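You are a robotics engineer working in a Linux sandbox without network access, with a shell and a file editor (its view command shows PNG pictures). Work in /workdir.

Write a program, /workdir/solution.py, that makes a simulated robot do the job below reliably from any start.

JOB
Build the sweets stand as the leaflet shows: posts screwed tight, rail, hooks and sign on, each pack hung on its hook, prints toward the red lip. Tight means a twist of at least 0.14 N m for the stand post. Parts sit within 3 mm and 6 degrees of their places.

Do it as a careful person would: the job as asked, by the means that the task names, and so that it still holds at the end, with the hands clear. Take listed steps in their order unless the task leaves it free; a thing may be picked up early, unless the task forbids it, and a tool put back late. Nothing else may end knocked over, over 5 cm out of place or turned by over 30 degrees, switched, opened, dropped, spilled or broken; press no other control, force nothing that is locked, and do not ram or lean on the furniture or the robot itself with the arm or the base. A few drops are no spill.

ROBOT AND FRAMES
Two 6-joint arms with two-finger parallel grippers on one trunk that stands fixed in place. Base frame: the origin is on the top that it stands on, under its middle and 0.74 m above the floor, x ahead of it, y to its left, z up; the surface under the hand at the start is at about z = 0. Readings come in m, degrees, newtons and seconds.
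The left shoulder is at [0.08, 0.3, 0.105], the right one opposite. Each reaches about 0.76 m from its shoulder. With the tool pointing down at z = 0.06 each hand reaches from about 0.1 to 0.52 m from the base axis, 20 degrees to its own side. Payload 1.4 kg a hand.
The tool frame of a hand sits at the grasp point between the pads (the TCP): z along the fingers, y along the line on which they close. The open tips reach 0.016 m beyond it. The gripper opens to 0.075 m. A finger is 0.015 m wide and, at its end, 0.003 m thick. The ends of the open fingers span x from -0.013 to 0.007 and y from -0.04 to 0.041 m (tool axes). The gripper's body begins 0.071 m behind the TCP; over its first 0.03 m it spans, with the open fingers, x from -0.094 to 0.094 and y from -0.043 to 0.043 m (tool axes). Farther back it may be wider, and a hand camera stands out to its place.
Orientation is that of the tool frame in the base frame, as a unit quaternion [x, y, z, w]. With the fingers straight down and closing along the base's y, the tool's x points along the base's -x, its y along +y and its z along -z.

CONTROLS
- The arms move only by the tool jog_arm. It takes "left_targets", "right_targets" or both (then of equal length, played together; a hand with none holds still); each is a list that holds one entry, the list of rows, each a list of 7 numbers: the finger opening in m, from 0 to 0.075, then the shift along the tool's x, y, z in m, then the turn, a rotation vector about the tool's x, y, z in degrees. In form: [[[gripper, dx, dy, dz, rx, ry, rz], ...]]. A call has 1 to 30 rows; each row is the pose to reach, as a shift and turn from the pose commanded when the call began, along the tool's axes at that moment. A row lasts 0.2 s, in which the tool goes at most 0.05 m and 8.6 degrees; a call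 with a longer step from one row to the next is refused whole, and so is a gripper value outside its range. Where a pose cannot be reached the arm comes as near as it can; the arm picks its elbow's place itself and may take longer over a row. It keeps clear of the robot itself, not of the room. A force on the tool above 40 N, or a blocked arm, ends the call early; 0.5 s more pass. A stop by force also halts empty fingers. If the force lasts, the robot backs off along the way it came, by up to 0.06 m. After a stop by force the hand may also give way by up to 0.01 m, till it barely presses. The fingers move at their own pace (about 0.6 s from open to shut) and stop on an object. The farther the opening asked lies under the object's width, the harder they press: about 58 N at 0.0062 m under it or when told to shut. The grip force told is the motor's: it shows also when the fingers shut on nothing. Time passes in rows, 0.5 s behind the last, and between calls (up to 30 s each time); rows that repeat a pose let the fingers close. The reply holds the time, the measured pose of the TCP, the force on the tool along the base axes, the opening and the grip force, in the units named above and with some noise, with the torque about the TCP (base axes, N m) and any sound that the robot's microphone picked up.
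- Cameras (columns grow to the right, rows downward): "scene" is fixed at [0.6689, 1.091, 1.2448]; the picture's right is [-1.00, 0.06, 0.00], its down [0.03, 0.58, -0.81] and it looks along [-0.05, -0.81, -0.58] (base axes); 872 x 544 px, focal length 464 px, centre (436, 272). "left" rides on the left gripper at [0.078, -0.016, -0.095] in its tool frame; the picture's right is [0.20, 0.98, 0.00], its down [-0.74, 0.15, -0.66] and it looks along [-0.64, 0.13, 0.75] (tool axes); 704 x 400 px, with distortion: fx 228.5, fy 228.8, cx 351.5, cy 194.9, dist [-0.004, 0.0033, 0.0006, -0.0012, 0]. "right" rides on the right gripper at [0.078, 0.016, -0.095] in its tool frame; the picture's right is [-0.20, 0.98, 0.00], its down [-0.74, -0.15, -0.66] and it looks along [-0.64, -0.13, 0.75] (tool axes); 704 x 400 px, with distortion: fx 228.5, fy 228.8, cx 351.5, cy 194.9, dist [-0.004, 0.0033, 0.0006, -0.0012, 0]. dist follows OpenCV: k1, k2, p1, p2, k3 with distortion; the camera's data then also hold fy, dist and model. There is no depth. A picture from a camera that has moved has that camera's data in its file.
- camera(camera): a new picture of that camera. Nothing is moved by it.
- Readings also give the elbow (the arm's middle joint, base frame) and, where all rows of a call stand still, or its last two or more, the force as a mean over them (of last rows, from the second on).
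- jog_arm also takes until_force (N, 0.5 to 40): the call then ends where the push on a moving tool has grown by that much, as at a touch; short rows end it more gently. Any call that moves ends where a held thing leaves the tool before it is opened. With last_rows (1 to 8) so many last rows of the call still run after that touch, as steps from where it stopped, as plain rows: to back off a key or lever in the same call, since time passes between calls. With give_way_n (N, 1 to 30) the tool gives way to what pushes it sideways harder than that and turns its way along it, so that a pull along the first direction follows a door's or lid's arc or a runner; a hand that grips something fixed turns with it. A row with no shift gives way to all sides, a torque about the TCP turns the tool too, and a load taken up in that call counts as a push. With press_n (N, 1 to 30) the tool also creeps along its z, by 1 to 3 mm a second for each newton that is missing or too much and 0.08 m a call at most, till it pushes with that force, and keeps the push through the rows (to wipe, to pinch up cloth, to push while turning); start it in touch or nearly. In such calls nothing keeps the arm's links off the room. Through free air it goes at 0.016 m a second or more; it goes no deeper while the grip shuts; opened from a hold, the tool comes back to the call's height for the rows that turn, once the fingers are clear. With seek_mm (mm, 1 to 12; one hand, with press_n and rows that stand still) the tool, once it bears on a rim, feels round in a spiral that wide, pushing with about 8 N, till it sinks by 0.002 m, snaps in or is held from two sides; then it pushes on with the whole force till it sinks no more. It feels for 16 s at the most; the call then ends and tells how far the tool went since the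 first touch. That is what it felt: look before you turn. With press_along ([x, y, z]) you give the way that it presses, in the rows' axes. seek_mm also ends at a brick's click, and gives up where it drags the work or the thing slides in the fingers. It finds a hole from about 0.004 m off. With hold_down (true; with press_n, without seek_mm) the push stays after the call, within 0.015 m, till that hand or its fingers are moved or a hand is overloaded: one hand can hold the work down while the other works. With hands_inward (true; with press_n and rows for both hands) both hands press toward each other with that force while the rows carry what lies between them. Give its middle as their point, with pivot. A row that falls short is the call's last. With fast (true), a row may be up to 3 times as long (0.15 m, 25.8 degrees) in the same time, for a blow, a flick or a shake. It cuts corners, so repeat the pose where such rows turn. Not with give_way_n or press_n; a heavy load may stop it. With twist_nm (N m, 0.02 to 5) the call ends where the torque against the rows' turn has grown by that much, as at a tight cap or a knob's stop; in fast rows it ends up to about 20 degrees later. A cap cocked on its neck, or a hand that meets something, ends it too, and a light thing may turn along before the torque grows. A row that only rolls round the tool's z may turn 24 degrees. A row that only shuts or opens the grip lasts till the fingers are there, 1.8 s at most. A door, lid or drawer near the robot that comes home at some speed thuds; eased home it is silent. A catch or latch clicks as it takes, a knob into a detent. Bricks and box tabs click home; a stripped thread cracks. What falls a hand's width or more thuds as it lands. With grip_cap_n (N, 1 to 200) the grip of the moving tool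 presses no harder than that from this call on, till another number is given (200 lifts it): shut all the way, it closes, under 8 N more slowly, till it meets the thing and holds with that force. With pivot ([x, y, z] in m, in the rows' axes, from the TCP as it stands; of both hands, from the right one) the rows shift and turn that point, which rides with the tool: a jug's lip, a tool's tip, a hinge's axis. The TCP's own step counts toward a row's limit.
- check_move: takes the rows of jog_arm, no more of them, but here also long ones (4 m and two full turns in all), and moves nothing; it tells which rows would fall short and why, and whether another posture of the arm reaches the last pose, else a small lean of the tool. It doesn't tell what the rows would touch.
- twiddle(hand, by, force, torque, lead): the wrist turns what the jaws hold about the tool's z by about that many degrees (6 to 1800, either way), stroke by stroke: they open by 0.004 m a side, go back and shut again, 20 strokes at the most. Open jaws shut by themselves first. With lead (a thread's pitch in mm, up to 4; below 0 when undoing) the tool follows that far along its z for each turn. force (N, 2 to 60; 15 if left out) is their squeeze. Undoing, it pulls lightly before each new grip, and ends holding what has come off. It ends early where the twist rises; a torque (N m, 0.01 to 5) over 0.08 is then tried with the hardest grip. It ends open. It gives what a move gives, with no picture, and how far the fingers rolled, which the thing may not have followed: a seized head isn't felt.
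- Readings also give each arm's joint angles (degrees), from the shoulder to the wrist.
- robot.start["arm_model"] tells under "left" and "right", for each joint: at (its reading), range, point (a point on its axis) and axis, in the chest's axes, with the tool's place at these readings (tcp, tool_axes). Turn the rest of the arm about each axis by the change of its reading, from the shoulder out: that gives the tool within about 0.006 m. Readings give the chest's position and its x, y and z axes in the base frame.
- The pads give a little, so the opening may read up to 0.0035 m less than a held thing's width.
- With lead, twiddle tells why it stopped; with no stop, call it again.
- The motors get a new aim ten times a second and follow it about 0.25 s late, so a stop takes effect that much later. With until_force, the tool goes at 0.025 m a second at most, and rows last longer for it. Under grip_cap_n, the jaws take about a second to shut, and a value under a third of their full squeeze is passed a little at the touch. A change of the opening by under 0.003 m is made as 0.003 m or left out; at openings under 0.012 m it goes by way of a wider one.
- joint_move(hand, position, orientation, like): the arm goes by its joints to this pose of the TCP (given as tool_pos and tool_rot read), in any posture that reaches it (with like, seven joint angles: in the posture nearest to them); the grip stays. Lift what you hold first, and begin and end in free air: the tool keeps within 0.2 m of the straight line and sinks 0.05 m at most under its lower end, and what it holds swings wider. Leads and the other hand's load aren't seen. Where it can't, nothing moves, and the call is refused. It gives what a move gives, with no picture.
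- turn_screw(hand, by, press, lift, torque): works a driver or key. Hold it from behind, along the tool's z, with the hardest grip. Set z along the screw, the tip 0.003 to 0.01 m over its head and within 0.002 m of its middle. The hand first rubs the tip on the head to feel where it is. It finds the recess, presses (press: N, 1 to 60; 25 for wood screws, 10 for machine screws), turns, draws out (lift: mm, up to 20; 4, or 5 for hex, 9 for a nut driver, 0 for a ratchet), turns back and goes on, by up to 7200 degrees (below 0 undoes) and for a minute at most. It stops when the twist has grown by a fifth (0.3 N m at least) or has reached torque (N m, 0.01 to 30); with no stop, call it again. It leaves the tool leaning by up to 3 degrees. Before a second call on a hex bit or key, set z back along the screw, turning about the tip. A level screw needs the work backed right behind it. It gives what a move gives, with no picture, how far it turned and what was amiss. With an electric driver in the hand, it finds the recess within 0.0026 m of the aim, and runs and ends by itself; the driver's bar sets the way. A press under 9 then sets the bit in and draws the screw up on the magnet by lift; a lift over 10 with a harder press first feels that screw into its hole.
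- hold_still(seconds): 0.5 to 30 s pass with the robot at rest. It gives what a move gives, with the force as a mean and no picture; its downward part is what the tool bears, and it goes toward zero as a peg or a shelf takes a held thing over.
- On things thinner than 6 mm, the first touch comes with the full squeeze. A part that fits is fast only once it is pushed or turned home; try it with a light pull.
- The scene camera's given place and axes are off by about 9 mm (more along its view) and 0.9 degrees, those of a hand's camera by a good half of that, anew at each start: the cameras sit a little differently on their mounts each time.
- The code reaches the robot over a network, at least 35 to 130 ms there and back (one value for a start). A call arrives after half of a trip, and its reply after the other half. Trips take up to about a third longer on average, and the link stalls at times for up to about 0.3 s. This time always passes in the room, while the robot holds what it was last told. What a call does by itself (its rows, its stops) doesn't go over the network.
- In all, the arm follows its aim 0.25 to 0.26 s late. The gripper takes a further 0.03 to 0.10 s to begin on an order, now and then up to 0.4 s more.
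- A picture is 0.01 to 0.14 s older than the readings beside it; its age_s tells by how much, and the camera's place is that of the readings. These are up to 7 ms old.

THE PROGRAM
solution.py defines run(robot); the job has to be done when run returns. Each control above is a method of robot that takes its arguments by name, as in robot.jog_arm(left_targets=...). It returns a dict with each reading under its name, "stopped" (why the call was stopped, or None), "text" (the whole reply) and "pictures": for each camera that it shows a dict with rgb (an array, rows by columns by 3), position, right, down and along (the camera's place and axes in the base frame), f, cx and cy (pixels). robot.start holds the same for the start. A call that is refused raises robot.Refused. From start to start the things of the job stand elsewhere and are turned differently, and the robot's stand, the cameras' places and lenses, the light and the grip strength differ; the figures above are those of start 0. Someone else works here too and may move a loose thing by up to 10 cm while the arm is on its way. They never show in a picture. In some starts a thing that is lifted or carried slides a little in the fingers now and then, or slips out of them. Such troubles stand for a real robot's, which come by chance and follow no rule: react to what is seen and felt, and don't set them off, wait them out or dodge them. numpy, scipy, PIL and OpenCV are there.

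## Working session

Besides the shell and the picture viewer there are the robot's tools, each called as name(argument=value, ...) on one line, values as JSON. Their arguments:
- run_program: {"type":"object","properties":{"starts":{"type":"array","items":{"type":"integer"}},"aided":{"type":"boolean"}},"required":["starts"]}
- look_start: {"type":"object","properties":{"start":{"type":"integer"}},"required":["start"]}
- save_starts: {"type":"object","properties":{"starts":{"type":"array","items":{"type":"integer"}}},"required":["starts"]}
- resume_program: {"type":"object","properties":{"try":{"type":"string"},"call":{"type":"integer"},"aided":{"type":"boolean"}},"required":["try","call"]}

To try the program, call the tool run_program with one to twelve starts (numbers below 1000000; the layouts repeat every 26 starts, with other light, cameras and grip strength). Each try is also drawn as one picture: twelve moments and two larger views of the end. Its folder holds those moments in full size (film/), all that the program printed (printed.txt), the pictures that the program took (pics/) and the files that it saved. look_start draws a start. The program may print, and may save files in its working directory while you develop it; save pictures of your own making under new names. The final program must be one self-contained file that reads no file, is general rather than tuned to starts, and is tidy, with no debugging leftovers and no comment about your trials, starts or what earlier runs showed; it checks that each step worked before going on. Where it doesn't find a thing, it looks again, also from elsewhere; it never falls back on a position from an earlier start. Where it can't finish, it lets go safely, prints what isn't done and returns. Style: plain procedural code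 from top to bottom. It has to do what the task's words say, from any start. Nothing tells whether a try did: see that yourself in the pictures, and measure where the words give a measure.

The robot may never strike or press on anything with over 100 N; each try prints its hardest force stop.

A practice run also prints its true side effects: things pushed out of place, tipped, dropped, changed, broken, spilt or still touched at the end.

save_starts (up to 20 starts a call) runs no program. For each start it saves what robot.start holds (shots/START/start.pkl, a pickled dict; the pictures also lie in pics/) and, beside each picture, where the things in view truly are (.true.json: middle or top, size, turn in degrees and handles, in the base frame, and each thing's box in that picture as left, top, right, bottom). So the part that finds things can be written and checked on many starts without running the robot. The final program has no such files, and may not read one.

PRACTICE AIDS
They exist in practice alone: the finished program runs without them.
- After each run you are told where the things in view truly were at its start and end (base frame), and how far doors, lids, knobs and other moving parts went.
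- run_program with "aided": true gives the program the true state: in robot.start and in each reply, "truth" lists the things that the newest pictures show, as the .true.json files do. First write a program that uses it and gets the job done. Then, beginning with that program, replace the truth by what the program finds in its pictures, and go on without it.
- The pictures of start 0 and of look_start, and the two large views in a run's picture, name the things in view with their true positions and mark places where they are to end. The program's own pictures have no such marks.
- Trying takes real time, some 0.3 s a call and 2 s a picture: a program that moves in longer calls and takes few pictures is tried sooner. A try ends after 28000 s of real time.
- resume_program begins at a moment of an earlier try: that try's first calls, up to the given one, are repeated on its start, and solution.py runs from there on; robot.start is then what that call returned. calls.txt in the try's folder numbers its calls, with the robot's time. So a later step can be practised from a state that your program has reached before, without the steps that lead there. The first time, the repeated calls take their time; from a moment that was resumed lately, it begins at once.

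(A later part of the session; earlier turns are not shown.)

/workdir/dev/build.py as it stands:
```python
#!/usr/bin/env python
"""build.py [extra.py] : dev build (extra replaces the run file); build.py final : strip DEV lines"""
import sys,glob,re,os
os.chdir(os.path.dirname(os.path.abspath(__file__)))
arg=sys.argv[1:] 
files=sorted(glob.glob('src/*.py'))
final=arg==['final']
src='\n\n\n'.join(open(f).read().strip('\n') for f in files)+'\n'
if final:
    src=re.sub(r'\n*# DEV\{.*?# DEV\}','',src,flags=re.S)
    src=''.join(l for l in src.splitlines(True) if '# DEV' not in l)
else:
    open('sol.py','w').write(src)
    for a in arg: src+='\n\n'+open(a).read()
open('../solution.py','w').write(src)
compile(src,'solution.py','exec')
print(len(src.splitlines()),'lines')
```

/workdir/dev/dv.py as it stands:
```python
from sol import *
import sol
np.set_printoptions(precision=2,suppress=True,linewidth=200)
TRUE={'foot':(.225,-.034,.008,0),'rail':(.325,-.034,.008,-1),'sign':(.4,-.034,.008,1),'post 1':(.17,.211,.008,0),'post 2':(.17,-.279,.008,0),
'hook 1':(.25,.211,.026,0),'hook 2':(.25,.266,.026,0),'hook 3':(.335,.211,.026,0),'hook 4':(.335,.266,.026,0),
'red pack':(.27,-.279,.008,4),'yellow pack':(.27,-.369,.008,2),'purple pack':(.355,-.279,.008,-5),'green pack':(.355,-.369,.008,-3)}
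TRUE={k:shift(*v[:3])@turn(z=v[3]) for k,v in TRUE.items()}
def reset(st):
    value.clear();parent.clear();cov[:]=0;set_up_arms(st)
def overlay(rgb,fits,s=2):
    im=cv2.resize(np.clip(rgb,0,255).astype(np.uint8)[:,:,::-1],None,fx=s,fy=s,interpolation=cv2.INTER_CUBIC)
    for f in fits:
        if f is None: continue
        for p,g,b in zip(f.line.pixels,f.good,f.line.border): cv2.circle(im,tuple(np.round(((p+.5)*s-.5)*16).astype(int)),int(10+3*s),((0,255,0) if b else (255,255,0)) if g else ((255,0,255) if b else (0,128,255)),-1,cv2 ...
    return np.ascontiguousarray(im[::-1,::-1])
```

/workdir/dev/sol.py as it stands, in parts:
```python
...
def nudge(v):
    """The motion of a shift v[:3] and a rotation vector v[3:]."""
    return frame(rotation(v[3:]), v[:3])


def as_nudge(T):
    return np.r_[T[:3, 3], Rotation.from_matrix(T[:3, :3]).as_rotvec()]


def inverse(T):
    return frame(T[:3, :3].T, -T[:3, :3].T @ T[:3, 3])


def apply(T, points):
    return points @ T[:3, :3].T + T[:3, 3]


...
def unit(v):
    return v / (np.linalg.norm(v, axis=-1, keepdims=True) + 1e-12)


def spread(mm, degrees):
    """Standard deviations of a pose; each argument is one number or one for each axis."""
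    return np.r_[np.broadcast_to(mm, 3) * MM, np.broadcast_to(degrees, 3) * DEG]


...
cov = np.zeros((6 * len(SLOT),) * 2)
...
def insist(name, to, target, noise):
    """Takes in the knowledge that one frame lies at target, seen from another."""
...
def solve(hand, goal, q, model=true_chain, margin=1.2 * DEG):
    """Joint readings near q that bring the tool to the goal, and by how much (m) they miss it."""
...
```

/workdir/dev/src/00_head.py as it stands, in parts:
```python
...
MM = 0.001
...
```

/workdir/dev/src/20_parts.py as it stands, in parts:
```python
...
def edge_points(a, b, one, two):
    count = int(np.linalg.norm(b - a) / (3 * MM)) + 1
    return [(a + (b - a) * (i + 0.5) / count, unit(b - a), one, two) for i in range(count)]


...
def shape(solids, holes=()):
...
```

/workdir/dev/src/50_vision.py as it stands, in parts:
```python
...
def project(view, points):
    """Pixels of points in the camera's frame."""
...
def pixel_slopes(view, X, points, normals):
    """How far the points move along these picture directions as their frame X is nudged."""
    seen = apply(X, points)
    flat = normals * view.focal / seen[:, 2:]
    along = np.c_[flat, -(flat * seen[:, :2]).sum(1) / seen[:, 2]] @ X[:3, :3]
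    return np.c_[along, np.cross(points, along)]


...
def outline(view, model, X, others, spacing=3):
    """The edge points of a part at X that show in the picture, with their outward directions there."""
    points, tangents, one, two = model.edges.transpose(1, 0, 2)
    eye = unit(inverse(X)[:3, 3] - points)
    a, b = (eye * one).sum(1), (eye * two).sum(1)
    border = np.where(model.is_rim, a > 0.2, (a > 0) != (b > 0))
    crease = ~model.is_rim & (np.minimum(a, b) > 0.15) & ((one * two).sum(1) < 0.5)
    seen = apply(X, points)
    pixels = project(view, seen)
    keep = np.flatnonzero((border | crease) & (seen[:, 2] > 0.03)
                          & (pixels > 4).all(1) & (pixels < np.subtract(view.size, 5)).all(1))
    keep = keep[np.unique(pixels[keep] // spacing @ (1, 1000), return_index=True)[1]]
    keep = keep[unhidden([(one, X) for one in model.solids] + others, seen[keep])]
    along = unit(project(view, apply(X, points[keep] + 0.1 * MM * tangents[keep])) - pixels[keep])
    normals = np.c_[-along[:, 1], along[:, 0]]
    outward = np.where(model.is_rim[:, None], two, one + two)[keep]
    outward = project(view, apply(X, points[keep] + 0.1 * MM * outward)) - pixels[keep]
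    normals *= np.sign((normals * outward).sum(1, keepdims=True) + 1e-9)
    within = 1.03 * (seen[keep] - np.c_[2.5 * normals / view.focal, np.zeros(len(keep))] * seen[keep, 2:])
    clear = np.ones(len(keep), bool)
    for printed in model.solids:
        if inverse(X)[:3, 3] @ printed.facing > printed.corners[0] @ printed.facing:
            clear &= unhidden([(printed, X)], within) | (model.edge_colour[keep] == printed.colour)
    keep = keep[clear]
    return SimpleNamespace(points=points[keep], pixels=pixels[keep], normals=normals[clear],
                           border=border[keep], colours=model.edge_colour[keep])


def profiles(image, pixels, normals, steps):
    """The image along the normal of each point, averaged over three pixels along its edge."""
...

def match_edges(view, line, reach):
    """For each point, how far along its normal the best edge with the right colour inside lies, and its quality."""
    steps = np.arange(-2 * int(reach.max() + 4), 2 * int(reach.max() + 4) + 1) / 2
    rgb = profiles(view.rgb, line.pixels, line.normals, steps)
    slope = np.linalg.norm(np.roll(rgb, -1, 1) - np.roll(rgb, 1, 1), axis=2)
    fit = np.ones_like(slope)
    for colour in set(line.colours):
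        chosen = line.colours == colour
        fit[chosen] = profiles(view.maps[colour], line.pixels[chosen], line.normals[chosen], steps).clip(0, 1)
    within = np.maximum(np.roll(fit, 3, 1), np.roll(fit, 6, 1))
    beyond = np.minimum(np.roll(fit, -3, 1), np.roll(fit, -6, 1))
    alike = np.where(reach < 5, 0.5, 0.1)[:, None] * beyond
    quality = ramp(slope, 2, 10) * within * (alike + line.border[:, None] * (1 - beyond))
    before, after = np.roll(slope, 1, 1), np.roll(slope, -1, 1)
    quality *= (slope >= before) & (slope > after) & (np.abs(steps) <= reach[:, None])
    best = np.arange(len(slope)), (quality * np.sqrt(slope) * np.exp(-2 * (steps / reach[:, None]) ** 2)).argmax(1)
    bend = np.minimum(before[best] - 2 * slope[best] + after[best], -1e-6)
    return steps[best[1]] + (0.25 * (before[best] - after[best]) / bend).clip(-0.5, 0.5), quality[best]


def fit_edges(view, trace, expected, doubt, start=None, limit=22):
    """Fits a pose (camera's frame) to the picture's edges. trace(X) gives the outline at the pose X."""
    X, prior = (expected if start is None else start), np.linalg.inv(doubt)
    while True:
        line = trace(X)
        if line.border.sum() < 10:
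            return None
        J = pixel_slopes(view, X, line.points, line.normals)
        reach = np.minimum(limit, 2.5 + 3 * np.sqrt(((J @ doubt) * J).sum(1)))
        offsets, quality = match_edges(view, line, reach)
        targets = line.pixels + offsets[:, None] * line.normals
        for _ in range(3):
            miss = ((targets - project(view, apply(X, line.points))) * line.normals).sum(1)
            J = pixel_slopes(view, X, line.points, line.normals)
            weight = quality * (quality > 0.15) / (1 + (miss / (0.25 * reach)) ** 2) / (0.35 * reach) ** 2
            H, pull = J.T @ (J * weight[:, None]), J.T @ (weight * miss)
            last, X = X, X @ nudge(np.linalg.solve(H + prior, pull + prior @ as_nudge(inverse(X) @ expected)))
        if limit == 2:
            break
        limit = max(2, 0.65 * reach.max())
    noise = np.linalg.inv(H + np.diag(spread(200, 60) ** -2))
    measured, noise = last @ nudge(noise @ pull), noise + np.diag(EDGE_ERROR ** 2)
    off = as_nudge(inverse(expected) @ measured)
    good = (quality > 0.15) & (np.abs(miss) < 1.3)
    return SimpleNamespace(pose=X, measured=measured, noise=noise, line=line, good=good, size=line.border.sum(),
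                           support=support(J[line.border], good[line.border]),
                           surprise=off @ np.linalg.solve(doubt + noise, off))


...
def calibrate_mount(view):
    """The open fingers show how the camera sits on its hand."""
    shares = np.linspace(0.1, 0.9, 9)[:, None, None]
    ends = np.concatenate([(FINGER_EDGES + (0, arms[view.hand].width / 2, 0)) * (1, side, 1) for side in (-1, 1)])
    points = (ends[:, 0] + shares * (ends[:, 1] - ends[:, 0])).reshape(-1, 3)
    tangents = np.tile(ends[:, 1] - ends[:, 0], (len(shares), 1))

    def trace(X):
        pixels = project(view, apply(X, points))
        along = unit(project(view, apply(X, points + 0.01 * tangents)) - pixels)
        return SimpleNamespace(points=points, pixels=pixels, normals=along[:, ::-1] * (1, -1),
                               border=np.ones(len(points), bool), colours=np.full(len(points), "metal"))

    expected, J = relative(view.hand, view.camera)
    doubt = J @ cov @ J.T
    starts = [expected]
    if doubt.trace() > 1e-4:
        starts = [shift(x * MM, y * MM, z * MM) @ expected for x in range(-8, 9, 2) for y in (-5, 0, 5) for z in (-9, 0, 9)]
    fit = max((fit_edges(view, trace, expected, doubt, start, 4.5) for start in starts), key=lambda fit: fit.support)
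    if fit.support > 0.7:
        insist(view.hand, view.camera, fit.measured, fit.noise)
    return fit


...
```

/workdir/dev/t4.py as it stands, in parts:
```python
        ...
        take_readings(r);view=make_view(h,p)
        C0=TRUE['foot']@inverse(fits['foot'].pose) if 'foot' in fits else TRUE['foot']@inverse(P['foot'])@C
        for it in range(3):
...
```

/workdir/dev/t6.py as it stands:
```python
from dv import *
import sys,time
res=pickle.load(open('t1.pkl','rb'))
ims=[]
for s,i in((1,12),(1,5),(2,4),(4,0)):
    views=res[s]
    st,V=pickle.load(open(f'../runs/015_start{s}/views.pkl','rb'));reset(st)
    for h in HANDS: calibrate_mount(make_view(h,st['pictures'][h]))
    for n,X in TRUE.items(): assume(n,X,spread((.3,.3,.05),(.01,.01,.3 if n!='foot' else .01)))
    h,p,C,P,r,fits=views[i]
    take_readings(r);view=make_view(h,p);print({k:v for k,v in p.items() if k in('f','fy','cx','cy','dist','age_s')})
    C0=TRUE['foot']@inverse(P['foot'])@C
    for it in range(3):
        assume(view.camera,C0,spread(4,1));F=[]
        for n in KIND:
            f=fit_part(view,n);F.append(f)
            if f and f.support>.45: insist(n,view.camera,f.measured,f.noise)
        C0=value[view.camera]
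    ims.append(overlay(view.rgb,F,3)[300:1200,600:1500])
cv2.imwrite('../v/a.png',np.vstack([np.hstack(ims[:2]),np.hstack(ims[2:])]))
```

View /workdir/v/a.png

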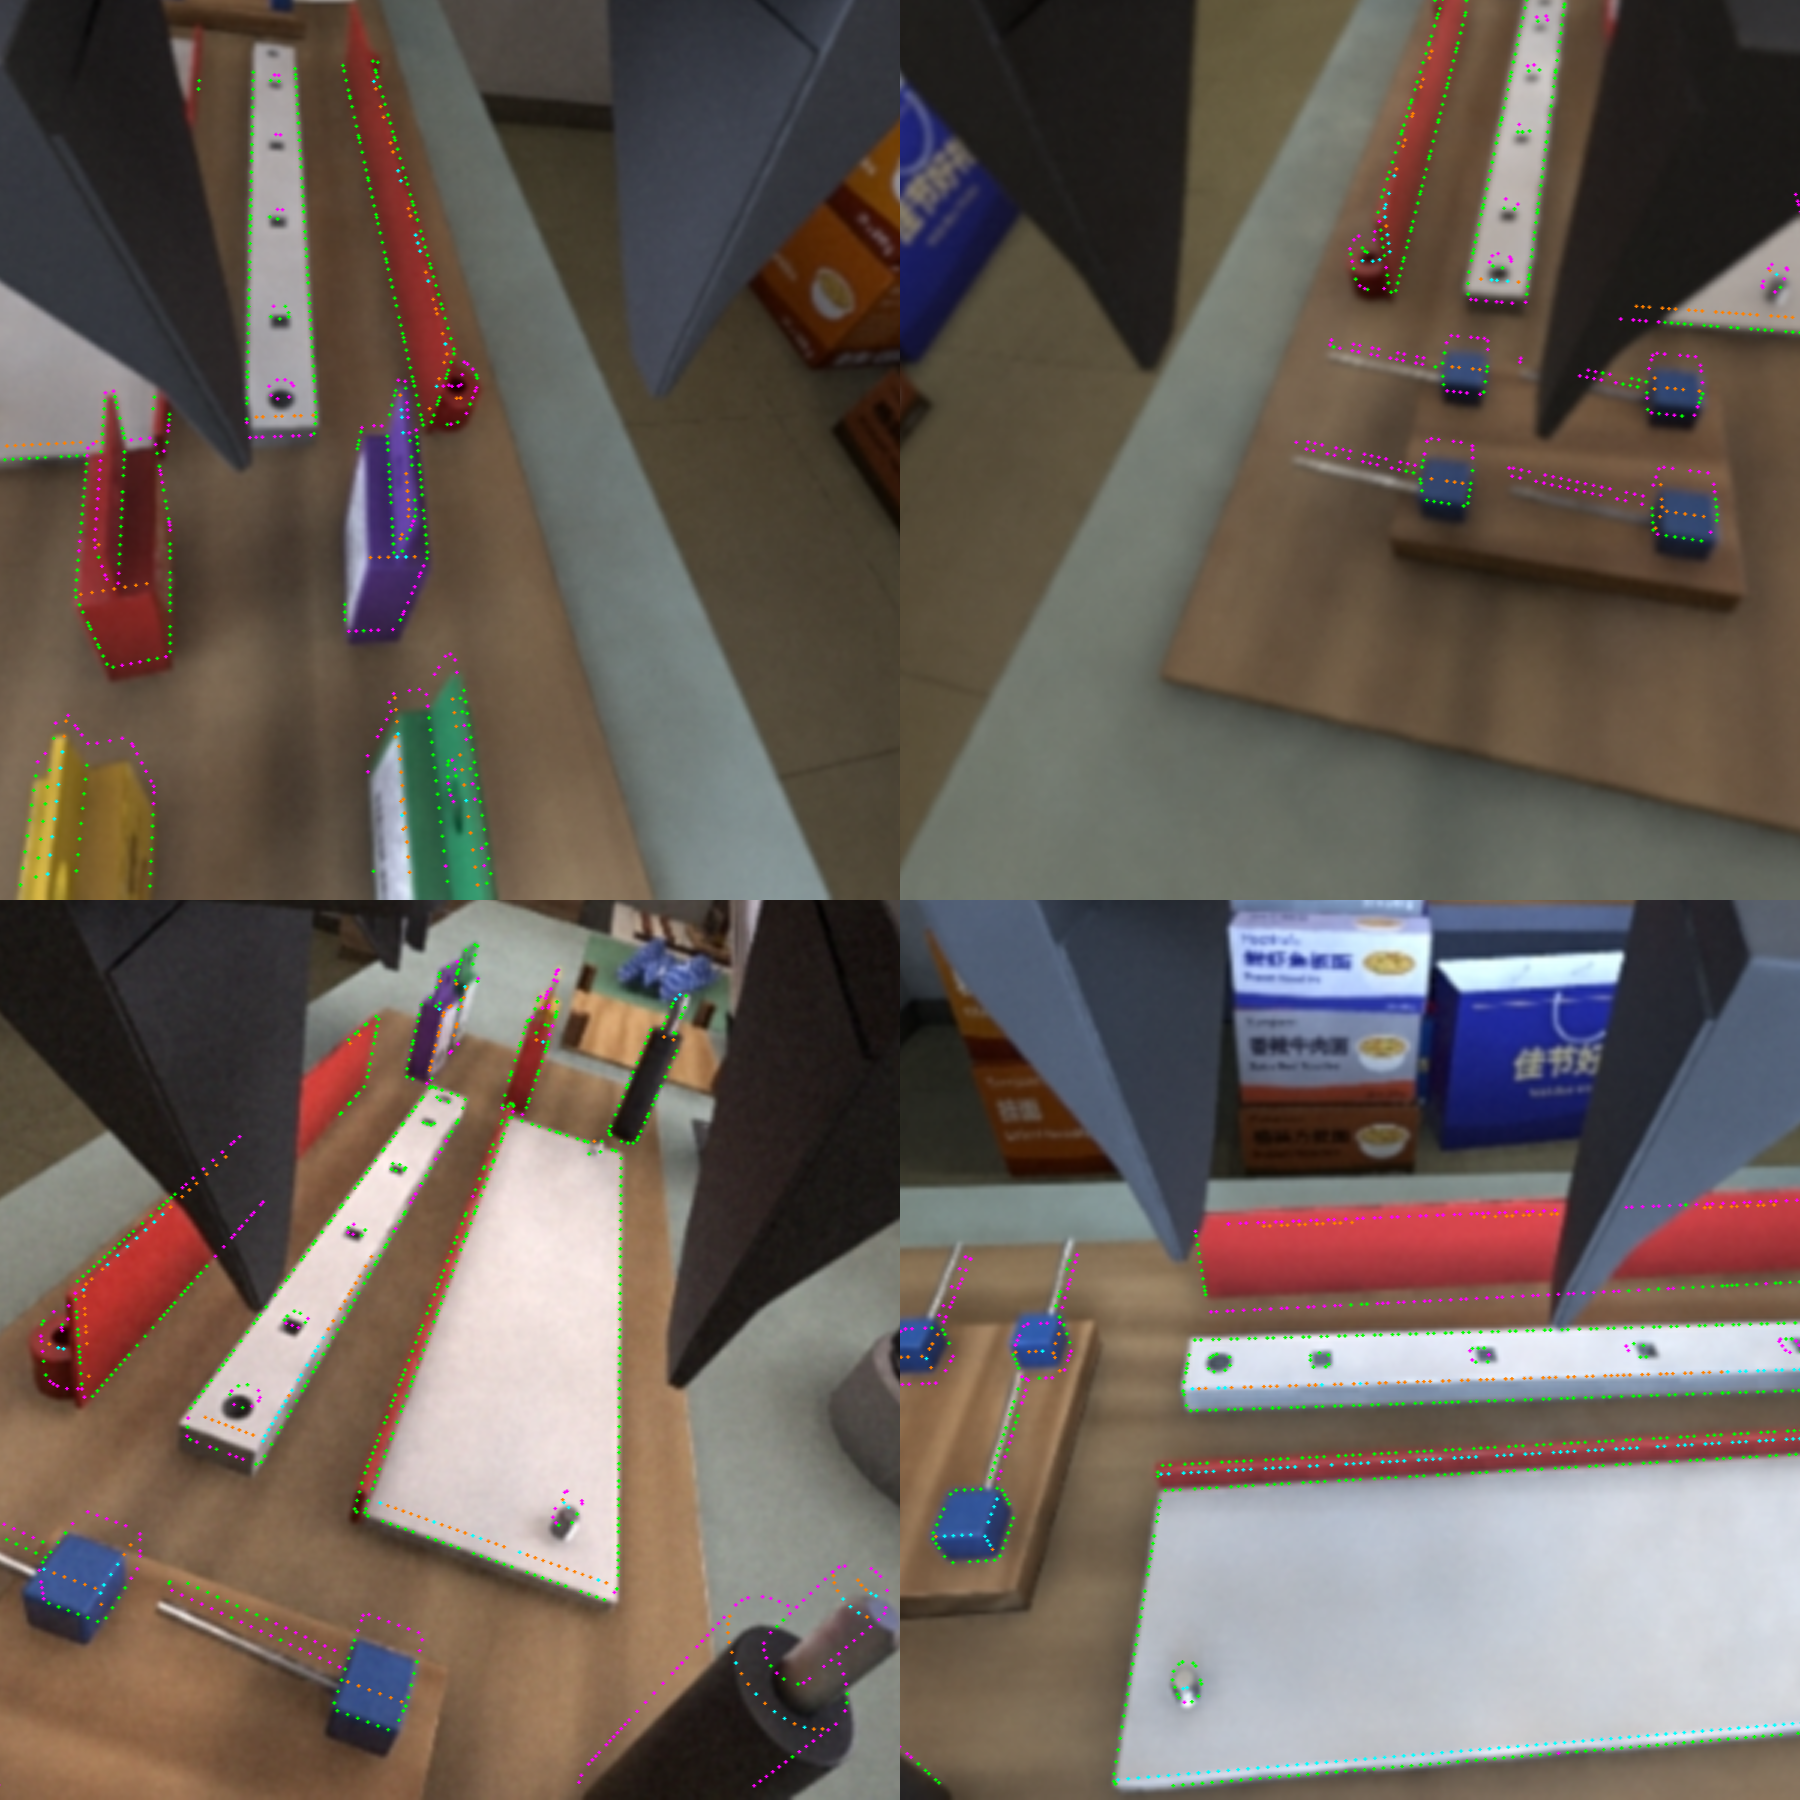

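```bash
cd /workdir/dev; python - <<'E'
s=open('src/20_parts.py').read()
s=s.replace('''    return [(a + (b - a) * (i + 0.5) / count, unit(b - a), one, two) for i in range(count)]''','''    return [(a + (b - a) * (i + 0.5) / count, b - a, one, two) for i in range(count)]''')
open('src/20_parts.py','w').write(s)
s=open('src/50_vision.py').read()
s=s.replace("points[keep] + 0.1 * MM * tangents[keep])) - pixels[keep])","points[keep] + 0.1 * MM * unit(tangents[keep]))) - pixels[keep])")
s=s.replace('''    return SimpleNamespace(points=points[keep], pixels=pixels[keep], normals=normals[clear],
''','''    _, edge, counts = np.unique(np.c_[tangents, one, two][keep].round(3), axis=0, return_inverse=True, return_counts=True)
    return SimpleNamespace(points=points[keep], pixels=pixels[keep], normals=normals[clear],
                           weights=1 / (1 + counts[edge.ravel()] / 10),
''')
s=s.replace("border=np.ones(len(points), bool), colours","weights=np.full(len(points), 0.5), border=np.ones(len(points), bool),\n                               colours")
a=s.index('def match_edges');b=s.index('    noise = np.linalg.inv(H + np.diag(spread(200')
s=s[:a]+'''def edge_scores(view, line, reach):
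    """Along each point's normal: the steps in pixels, and how good an edge in the part's colour lies there."""
    steps = np.arange(-2 * int(reach + 4), 2 * int(reach + 4) + 1) / 2
    rgb = profiles(view.rgb, line.pixels, line.normals, steps)
    slope = np.linalg.norm(np.roll(rgb, -1, 1) - np.roll(rgb, 1, 1), axis=2)
    fit = np.ones_like(slope)
    for colour in set(line.colours):
        chosen = line.colours == colour
        fit[chosen] = profiles(view.maps[colour], line.pixels[chosen], line.normals[chosen], steps).clip(0, 1)
    within = np.maximum(np.roll(fit, 3, 1), np.roll(fit, 6, 1))
    beyond = np.minimum(np.roll(fit, -3, 1), np.roll(fit, -6, 1))
    colours = np.where(line.border[:, None], within * (1 - 0.5 * beyond), 0.7 * np.maximum(within, beyond))
    before, after = np.roll(slope, 1, 1), np.roll(slope, -1, 1)
    peaks = (slope >= before) & (slope > after) & (slope > 2.5) & (np.abs(steps) <= reach)
    finer = (0.25 * (before - after) / np.minimum(before - 2 * slope + after, -1e-6)).clip(-0.5, 0.5)
    return steps + finer, peaks * colours * slope / (slope + 8)


def best_nudge(view, line, J, doubt, reach):
    """Tries many small motions of an outline at once, ever closer round the best, for the one with most edges."""
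    scores = edge_scores(view, line, reach)[1] * line.weights[:, None]
    columns, rows = np.arange(scores.shape[1]), np.arange(len(scores))[:, None]
    prior, random = np.linalg.inv(doubt), np.random.default_rng(0)
    mean, cloud = np.zeros(6), np.linalg.inv(prior / 2 + J.T @ J / len(J) / (0.35 * reach) ** 2)
    for _ in range(9):
        blur = max(0.8, 0.4 * np.sqrt(((J @ cloud) * J).sum(1).mean()))
        blurred = scores.copy()
        for by in range(1, int(5 * blur)):
            wider = np.maximum(scores[:, (columns - by).clip(0)], scores[:, (columns + by).clip(max=columns[-1])])
            blurred = np.maximum(blurred, wider * np.exp(-0.5 * (by / 2 / blur) ** 2))
        tries = mean + random.standard_normal((800, 6)) @ np.linalg.cholesky(cloud).T
        at = np.rint(2 * J @ tries.T + columns[-1] / 2).astype(int).clip(0, columns[-1])
        total = blurred[rows, at].sum(0) - 0.1 * ((tries @ prior) * tries).sum(1)
        best = tries[np.argsort(-total)[:30]]
        mean, cloud = best.mean(0), np.cov(best.T) + 0.1 * cloud
        if blur == 0.8:
            break
    return mean


def fit_edges(view, trace, expected, doubt, start=None, limit=24):
    """Fits a pose (camera's frame) to the picture's edges. trace(X) gives the outline at the pose X."""
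    X, prior = (expected if start is None else start), np.linalg.inv(doubt)
    for stage in range(4):
        line = trace(X)
        if line.border.sum() < 10:
            return None
        J = pixel_slopes(view, X, line.points, line.normals)
        if stage < 2:
            reach = min(limit, 2 + 4 * np.sqrt(((J @ doubt) * J).sum(1).max()))
            X, limit = X @ nudge(best_nudge(view, line, J, doubt, reach)), max(4, reach / 3)
            continue
        steps, scores = edge_scores(view, line, 2.5)
        best = np.arange(len(steps)), (scores * np.exp(-0.5 * (steps / 1.2) ** 2)).argmax(1)
        targets, quality = line.pixels + steps[best][:, None] * line.normals, scores[best]
        for _ in range(3):
            miss = ((targets - project(view, apply(X, line.points))) * line.normals).sum(1)
            J = pixel_slopes(view, X, line.points, line.normals)
            weight = line.weights * quality / (1 + (miss / 0.6) ** 2) / 0.6 ** 2
            H, pull = J.T @ (J * weight[:, None]), J.T @ (weight * miss)
            last, X = X, X @ nudge(np.linalg.solve(H + prior, pull + prior @ as_nudge(inverse(X) @ expected)))
'''+s[b:]
s=s.replace("good = (quality > 0.15)","good = (quality > 0.1)")
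a=s.index("    doubt = J @ cov @ J.T\n    starts");b=s.index("    if fit.support > 0.7:\n        insist(view.hand")
s=s[:a]+"    fit = fit_edges(view, trace, expected, J @ cov @ J.T, limit=40)\n"+s[b:]
open('src/50_vision.py','w').write(s)
E
./build.py; python t1.py 9
```

```text
784 lines
0.93 0.93 1 5.8s [ 9.3  -6.53 -0.2  -0.09 -0.03 -1.56] 0.0/0 1.2/-0 1.8/-0 1.5/0 1.2/-0 1.7/0 0.9/0 2.1/0 1.0/0 3.3/-0 3.1/0 2.8/-1 2.4/-0
0.97 0.95 2 6.8s [13.39 10.27  0.02 -0.    0.   -0.21] 0.0/0 1.2/-0 1.5/-0 1.8/0 2.1/0 2.2/1 1.6/180 3.9/0 1.2/0 0.9/0 1.3/-179 3.6/-2 1.6/1
0.91 0.88 4 6.9s [-1.38 -1.56 -0.    0.02 -0.   -1.13] 0.0/0 5.2/-180 4.1/0 3.8/1 899.4/-88 3.7/1 4.5/-179 0.7/0 4.7/0 1.2/-0 1.3/1 1.8/-0 1.8/0
0.89 0.95 5 7.8s [11.89 -1.21 -0.11 -0.04 -0.03 -0.57] 0.0/0 0.8/180 1.3/-0 0.9/0 903.8/-92 1.3/-0 0.9/1 5.4/0 0.5/0 2.4/0 3.7/0 2.2/-1 3.4/-1
0.92 0.96 6 8.0s [-22.23  -3.52   0.01   0.    -0.02  -0.9 ] 0.0/0 0.8/180 1.2/-0 0.9/0 1.1/-0 1.7/1 0.9/1 0.7/0 0.9/0 1.9/0 1.8/0 2.1/-0 1.4/0
0.92 0.90 7 6.2s [ 6.61 -0.46  0.09 -0.02 -0.01 -1.65] 0.0/0 0.7/180 1.1/-0 0.9/0 1.3/1 1.4/0 1.0/0 1.5/0 0.6/0 1.8/0 2.3/-0 2.0/0 2.2/-0
0.91 0.96 8 7.9s [-2.93  1.99 -0.17 -0.09 -0.02  0.05] 0.0/0 1.2/180 1.6/-0 0.8/0 1.1/0 1.3/-0 0.7/0 1.7/0 0.5/0 5.4/-1 5.3/-1 4.9/-93 4.8/-1
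0.95 0.97 2 0.94 *fot:0.79/0 *ral:0.96/1 *sin:1.00/1 *rek:0.95/4 *po1:0.96/2 *ho1:1.00/5 *ho2:1.00/6 *ho3:1.00/4 *ho4:1.00/11 |
1 0.95 fot:0.82/2 ral:0.89/1 sin:1.00/0 ho1:1.00/3 ho2:1.00/2 ho3:1.00/2 ho4:1.00/2 |
3 0.94 fot:0.95/2 ral:0.69/3 sin:0.99/1 rek:0.67/3 *puk:0.76/2 |
4 0.96 fot:0.95/2 ral:0.88/2 sin:0.92/2 puk:0.81/4 po1:0.96/7 ho2:0.91/0 |
5 0.88 ral:0.58/3 sin:0.92/1 puk:0.85/2 rek:0.80/3 po1:0.80/8 ho2:0.92/1 ho3:0.90/2 *po2:1.00/0 | fot:0.34/1
6 0.93 fot:0.75/7 ral:0.73/4 sin:0.71/1 ho1:0.57/2 ho2:0.60/1 ho3:0.63/2 ho4:0.63/1 *po1:0.70/1 | po1:0.31/0
0 0.96 sin:0.98/15 ho3:1.00/1 ho4:1.00/2 |
9 0.95 ral:0.94/8 sin:0.95/5 puk:0.94/5 rek:0.89/2 po1:1.00/19 ho1:1.00/13 ho2:0.95/10 ho3:1.00/6 ho4:1.00/4 *yek:0.91/5 | fot:0.28/5
8 0.86 fot:0.97/8 sin:0.96/3 puk:0.92/2 yek:0.83/2 rek:0.75/1 po2:0.64/3 | ral:0.47/3
10 0.88 fot:0.80/5 ral:1.00/5 sin:0.98/3 po1:1.00/4 ho1:1.00/3 ho2:0.95/3 ho3:1.00/2 ho4:1.00/2 |
11 0.76 fot:0.87/3 ral:1.00/4 sin:0.93/2 rek:1.00/5 po1:1.00/0 po2:0.73/5 ho3:1.00/1 ho4:0.91/1 |
12 0.87 sin:0.92/2 puk:0.93/5 po1:1.00/3 ho1:1.00/2 ho2:1.00/1 ho3:0.92/0 ho4:0.72/1 | fot:0.34/4 ral:0.52/5
13 0.90 fot:0.67/3 puk:0.65/1 ho2:0.68/1 ho3:0.64/2 *sin:0.90/1 *yek:0.83/2 *grk:0.92/1 *rek:0.86/1 *po2:0.75/2 | ral:0.31/1 sin:0.53/2 yek:0.18/4 rek:0.43/9 po2:0.15/4
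7 0.94 sin:0.97/4 grk:0.60/3 *puk:0.97/2 | puk:0.10/1
9 6.9s [-7.27 -1.54 -0.04 -0.04 -0.01  0.69] 0.0/0 0.6/180 5.3/-0 5.2/0 5.3/0 5.7/0 5.4/1 4.7/0 5.2/0 1.9/0 1.4/0 1.7/0 2.1/0
```

```bash
cd /workdir/dev; sed -i "s/C0=TRUE\['foot'\]@inverse(fits\['foot'\].pose) if 'foot' in fits else TRUE\['foot'\]@inverse(P\['foot'\])@C/C0=TRUE['foot']@inverse(P.get('foot',views[-1][3]['foot']))@C/" t4.py; python t4.py; python t5.py; python t6.py >/dev/null
```

```text
1  12:0.94 7:0.93 6:0.69 6:0.89 9:0.75 8:0.81 3:1.00 12:0.95 7:0.91 7:0.98 5:0.98 8:0.94 7:0.90 3:0.71
2  11:0.92 6:0.95 8:0.71 6:0.73 11:0.79 5:0.68 3:0.89 13:0.95 8:0.94 7:0.99 7:0.83 10:0.95 8:0.90 3:0.76
4  13:0.96 8:0.99 7:0.77 8:0.74 10:0.78 8:0.88 3:0.97 13:0.98 8:0.95 7:0.96 7:0.91 9:0.92 8:0.90 3:0.75
5  13:0.95 7:0.90 7:0.70 7:0.85 6:0.73 5:0.60 3:0.93 13:0.95 7:0.96 7:0.96 6:0.85 9:0.89 5:0.72 3:0.75
6  13:0.93 7:0.95 7:0.78 6:0.91 8:0.82 8:0.84 3:1.00 13:0.92 8:0.81 7:0.92 5:0.98 9:0.90 4:0.64 3:0.75
7  12:0.94 7:0.96 8:0.75 8:0.85 8:0.81 7:0.90 3:0.92 12:0.97 8:0.96 7:0.95 8:0.84 9:0.98 8:0.88 3:0.87
8  13:0.93 8:0.99 7:0.81 8:0.91 9:0.74 4:0.63 3:0.98 13:0.94 7:0.87 7:0.92 6:0.91 9:0.89 5:0.77 3:0.77
9  13:0.94 7:0.90 6:0.79 6:0.95 10:0.82 8:0.63 3:0.92 12:0.92 8:0.77 8:0.94 8:0.86 8:0.87 11:0.90 3:0.83
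foot [-0.58 -0.23 -0.07  0.    0.    0.  ]
rail [ 0.21 -0.03 -0.06 -0.   -0.   -0.04]
sign [ 0.51 -0.03 -0.01  0.   -0.   -0.06]
purple pack [ 0.2  -0.59  0.02 -0.   -0.    0.26]
yellow pack [-0.11 -0.87  0.01 -0.    0.    0.12]
green pack [ 0.24 -0.91 -0.01  0.   -0.    0.34]
red pack [-0.07 -0.61 -0.   -0.   -0.    0.27]
post 1 [-0.48  0.66  0.07  0.   -0.    0.04]
post 2 [-0.49 -0.63  0.05 -0.   -0.    0.02]
hook 1 [ 0.03  0.72 -0.01  0.   -0.    0.28]
hook 2 [ 0.01  1.06  0.   -0.   -0.    0.35]
hook 3 [ 0.32  0.64 -0.    0.   -0.   -0.02]
hook 4 [ 0.31  0.83  0.   -0.   -0.    0.15]
1 left 4 [0.21 0.42 0.22 0.11 0.11 0.18]
1 right 6 [0.42 0.27 0.32 0.16 0.1  0.15]
2 left 4 [0.46 0.98 0.28 0.17 0.1  0.21]
2 right 6 [0.39 0.29 0.4  0.16 0.07 0.16]
4 left 6 [0.29 0.73 0.35 0.15 0.1  0.13]
4 right 6 [0.42 0.36 0.57 0.13 0.07 0.18]
5 left 3 [0.35 0.93 0.25 0.04 0.07 0.17]
5 right 6 [2.34 0.37 1.83 0.36 0.36 0.42]
6 left 4 [0.44 0.27 0.26 0.11 0.07 0.15]
6 right 6 [1.91 0.49 1.63 0.33 0.29 0.4 ]
7 left 5 [0.55 0.42 0.29 0.12 0.13 0.12]
7 right 6 [0.29 0.24 0.38 0.18 0.07 0.19]
8 left 5 [0.36 0.64 0.35 0.17 0.08 0.14]
8 right 6 [1.77 0.2  0.81 0.31 0.22 0.43]
9 left 4 [0.51 0.82 0.92 0.07 0.11 0.22]
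9 right 7 [0.48 0.38 0.36 0.14 0.16 0.15]
mode 0 [1.   0.51 0.78 0.2  0.16 0.24]
  mean [-0.52  0.61  0.4   0.3  -0.49 -0.37  2.17 -0.03  1.42 -0.08 -0.76  0.1   0.21 -0.15 -0.4   0.06 -0.01 -0.04  0.    0.    0.    0.    0.    0.  ]
  std  [0.69 0.98 1.37 1.51 1.05 2.1  7.97 3.22 3.52 0.49 0.36 0.52 0.34 0.18 0.2  0.09 0.06 0.07 0.   0.   0.   0.   0.   0.  ]
mode 1 [0.99 0.5  0.75 0.17 0.17 0.23]
  mean [-0.4   0.    0.46  0.14 -0.36 -0.25  2.31 -0.51  2.65 -0.2  -0.72  0.09  0.2  -0.14 -0.39  0.05 -0.   -0.03  0.    0.13  0.04  0.21  0.38  0.  ]
  std  [0.72 1.27 1.22 1.38 1.04 2.07 8.11 3.03 3.49 0.41 0.39 0.54 0.31 0.18 0.22 0.08 0.06 0.07 0.   0.1  0.15 0.22 0.3  0.  ]
mode 2 [0.95 0.46 0.69 0.16 0.15 0.22]
  mean [-0.53  0.79  0.69  0.3  -0.45 -0.26  2.83 -0.42  2.06 -0.18 -0.82  0.09  0.22 -0.09 -0.27  0.02 -0.   -0.04  0.06  0.65 -0.1  -0.25 -0.6   0.09]
  std  [0.73 0.9  1.42 1.51 1.08 2.07 8.39 2.95 2.85 0.37 0.36 0.57 0.32 0.2  0.24 0.08 0.06 0.07 0.18 0.56 0.43 0.61 0.46 0.06]
mode 3 [0.86 0.47 0.78 0.2  0.17 0.24]
  mean [-0.56  0.51  0.57  0.22 -0.53 -0.37  2.58 -0.38 -0.44 -0.05 -0.78  0.08  0.46  1.16 -1.98  0.08 -0.04 -0.04  0.    0.    0.    0.    0.    0.  ]
  std  [0.73 0.76 1.38 1.53 1.06 2.01 7.83 3.12 4.23 0.45 0.36 0.52 0.7  1.54 1.44 0.13 0.1  0.09 0.   0.   0.   0.   0.   0.  ]
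```

```bash
cd /workdir/dev; sed -i 's/for s,i in(.*/for s,i in((1,2),(2,5),(2,3),(5,12)):/; s/print({k.*//; s/\[300:1200,600:1500\]/[400:1200,500:1500]/' t6.py; python t6.py
```

```text
(no output)
```

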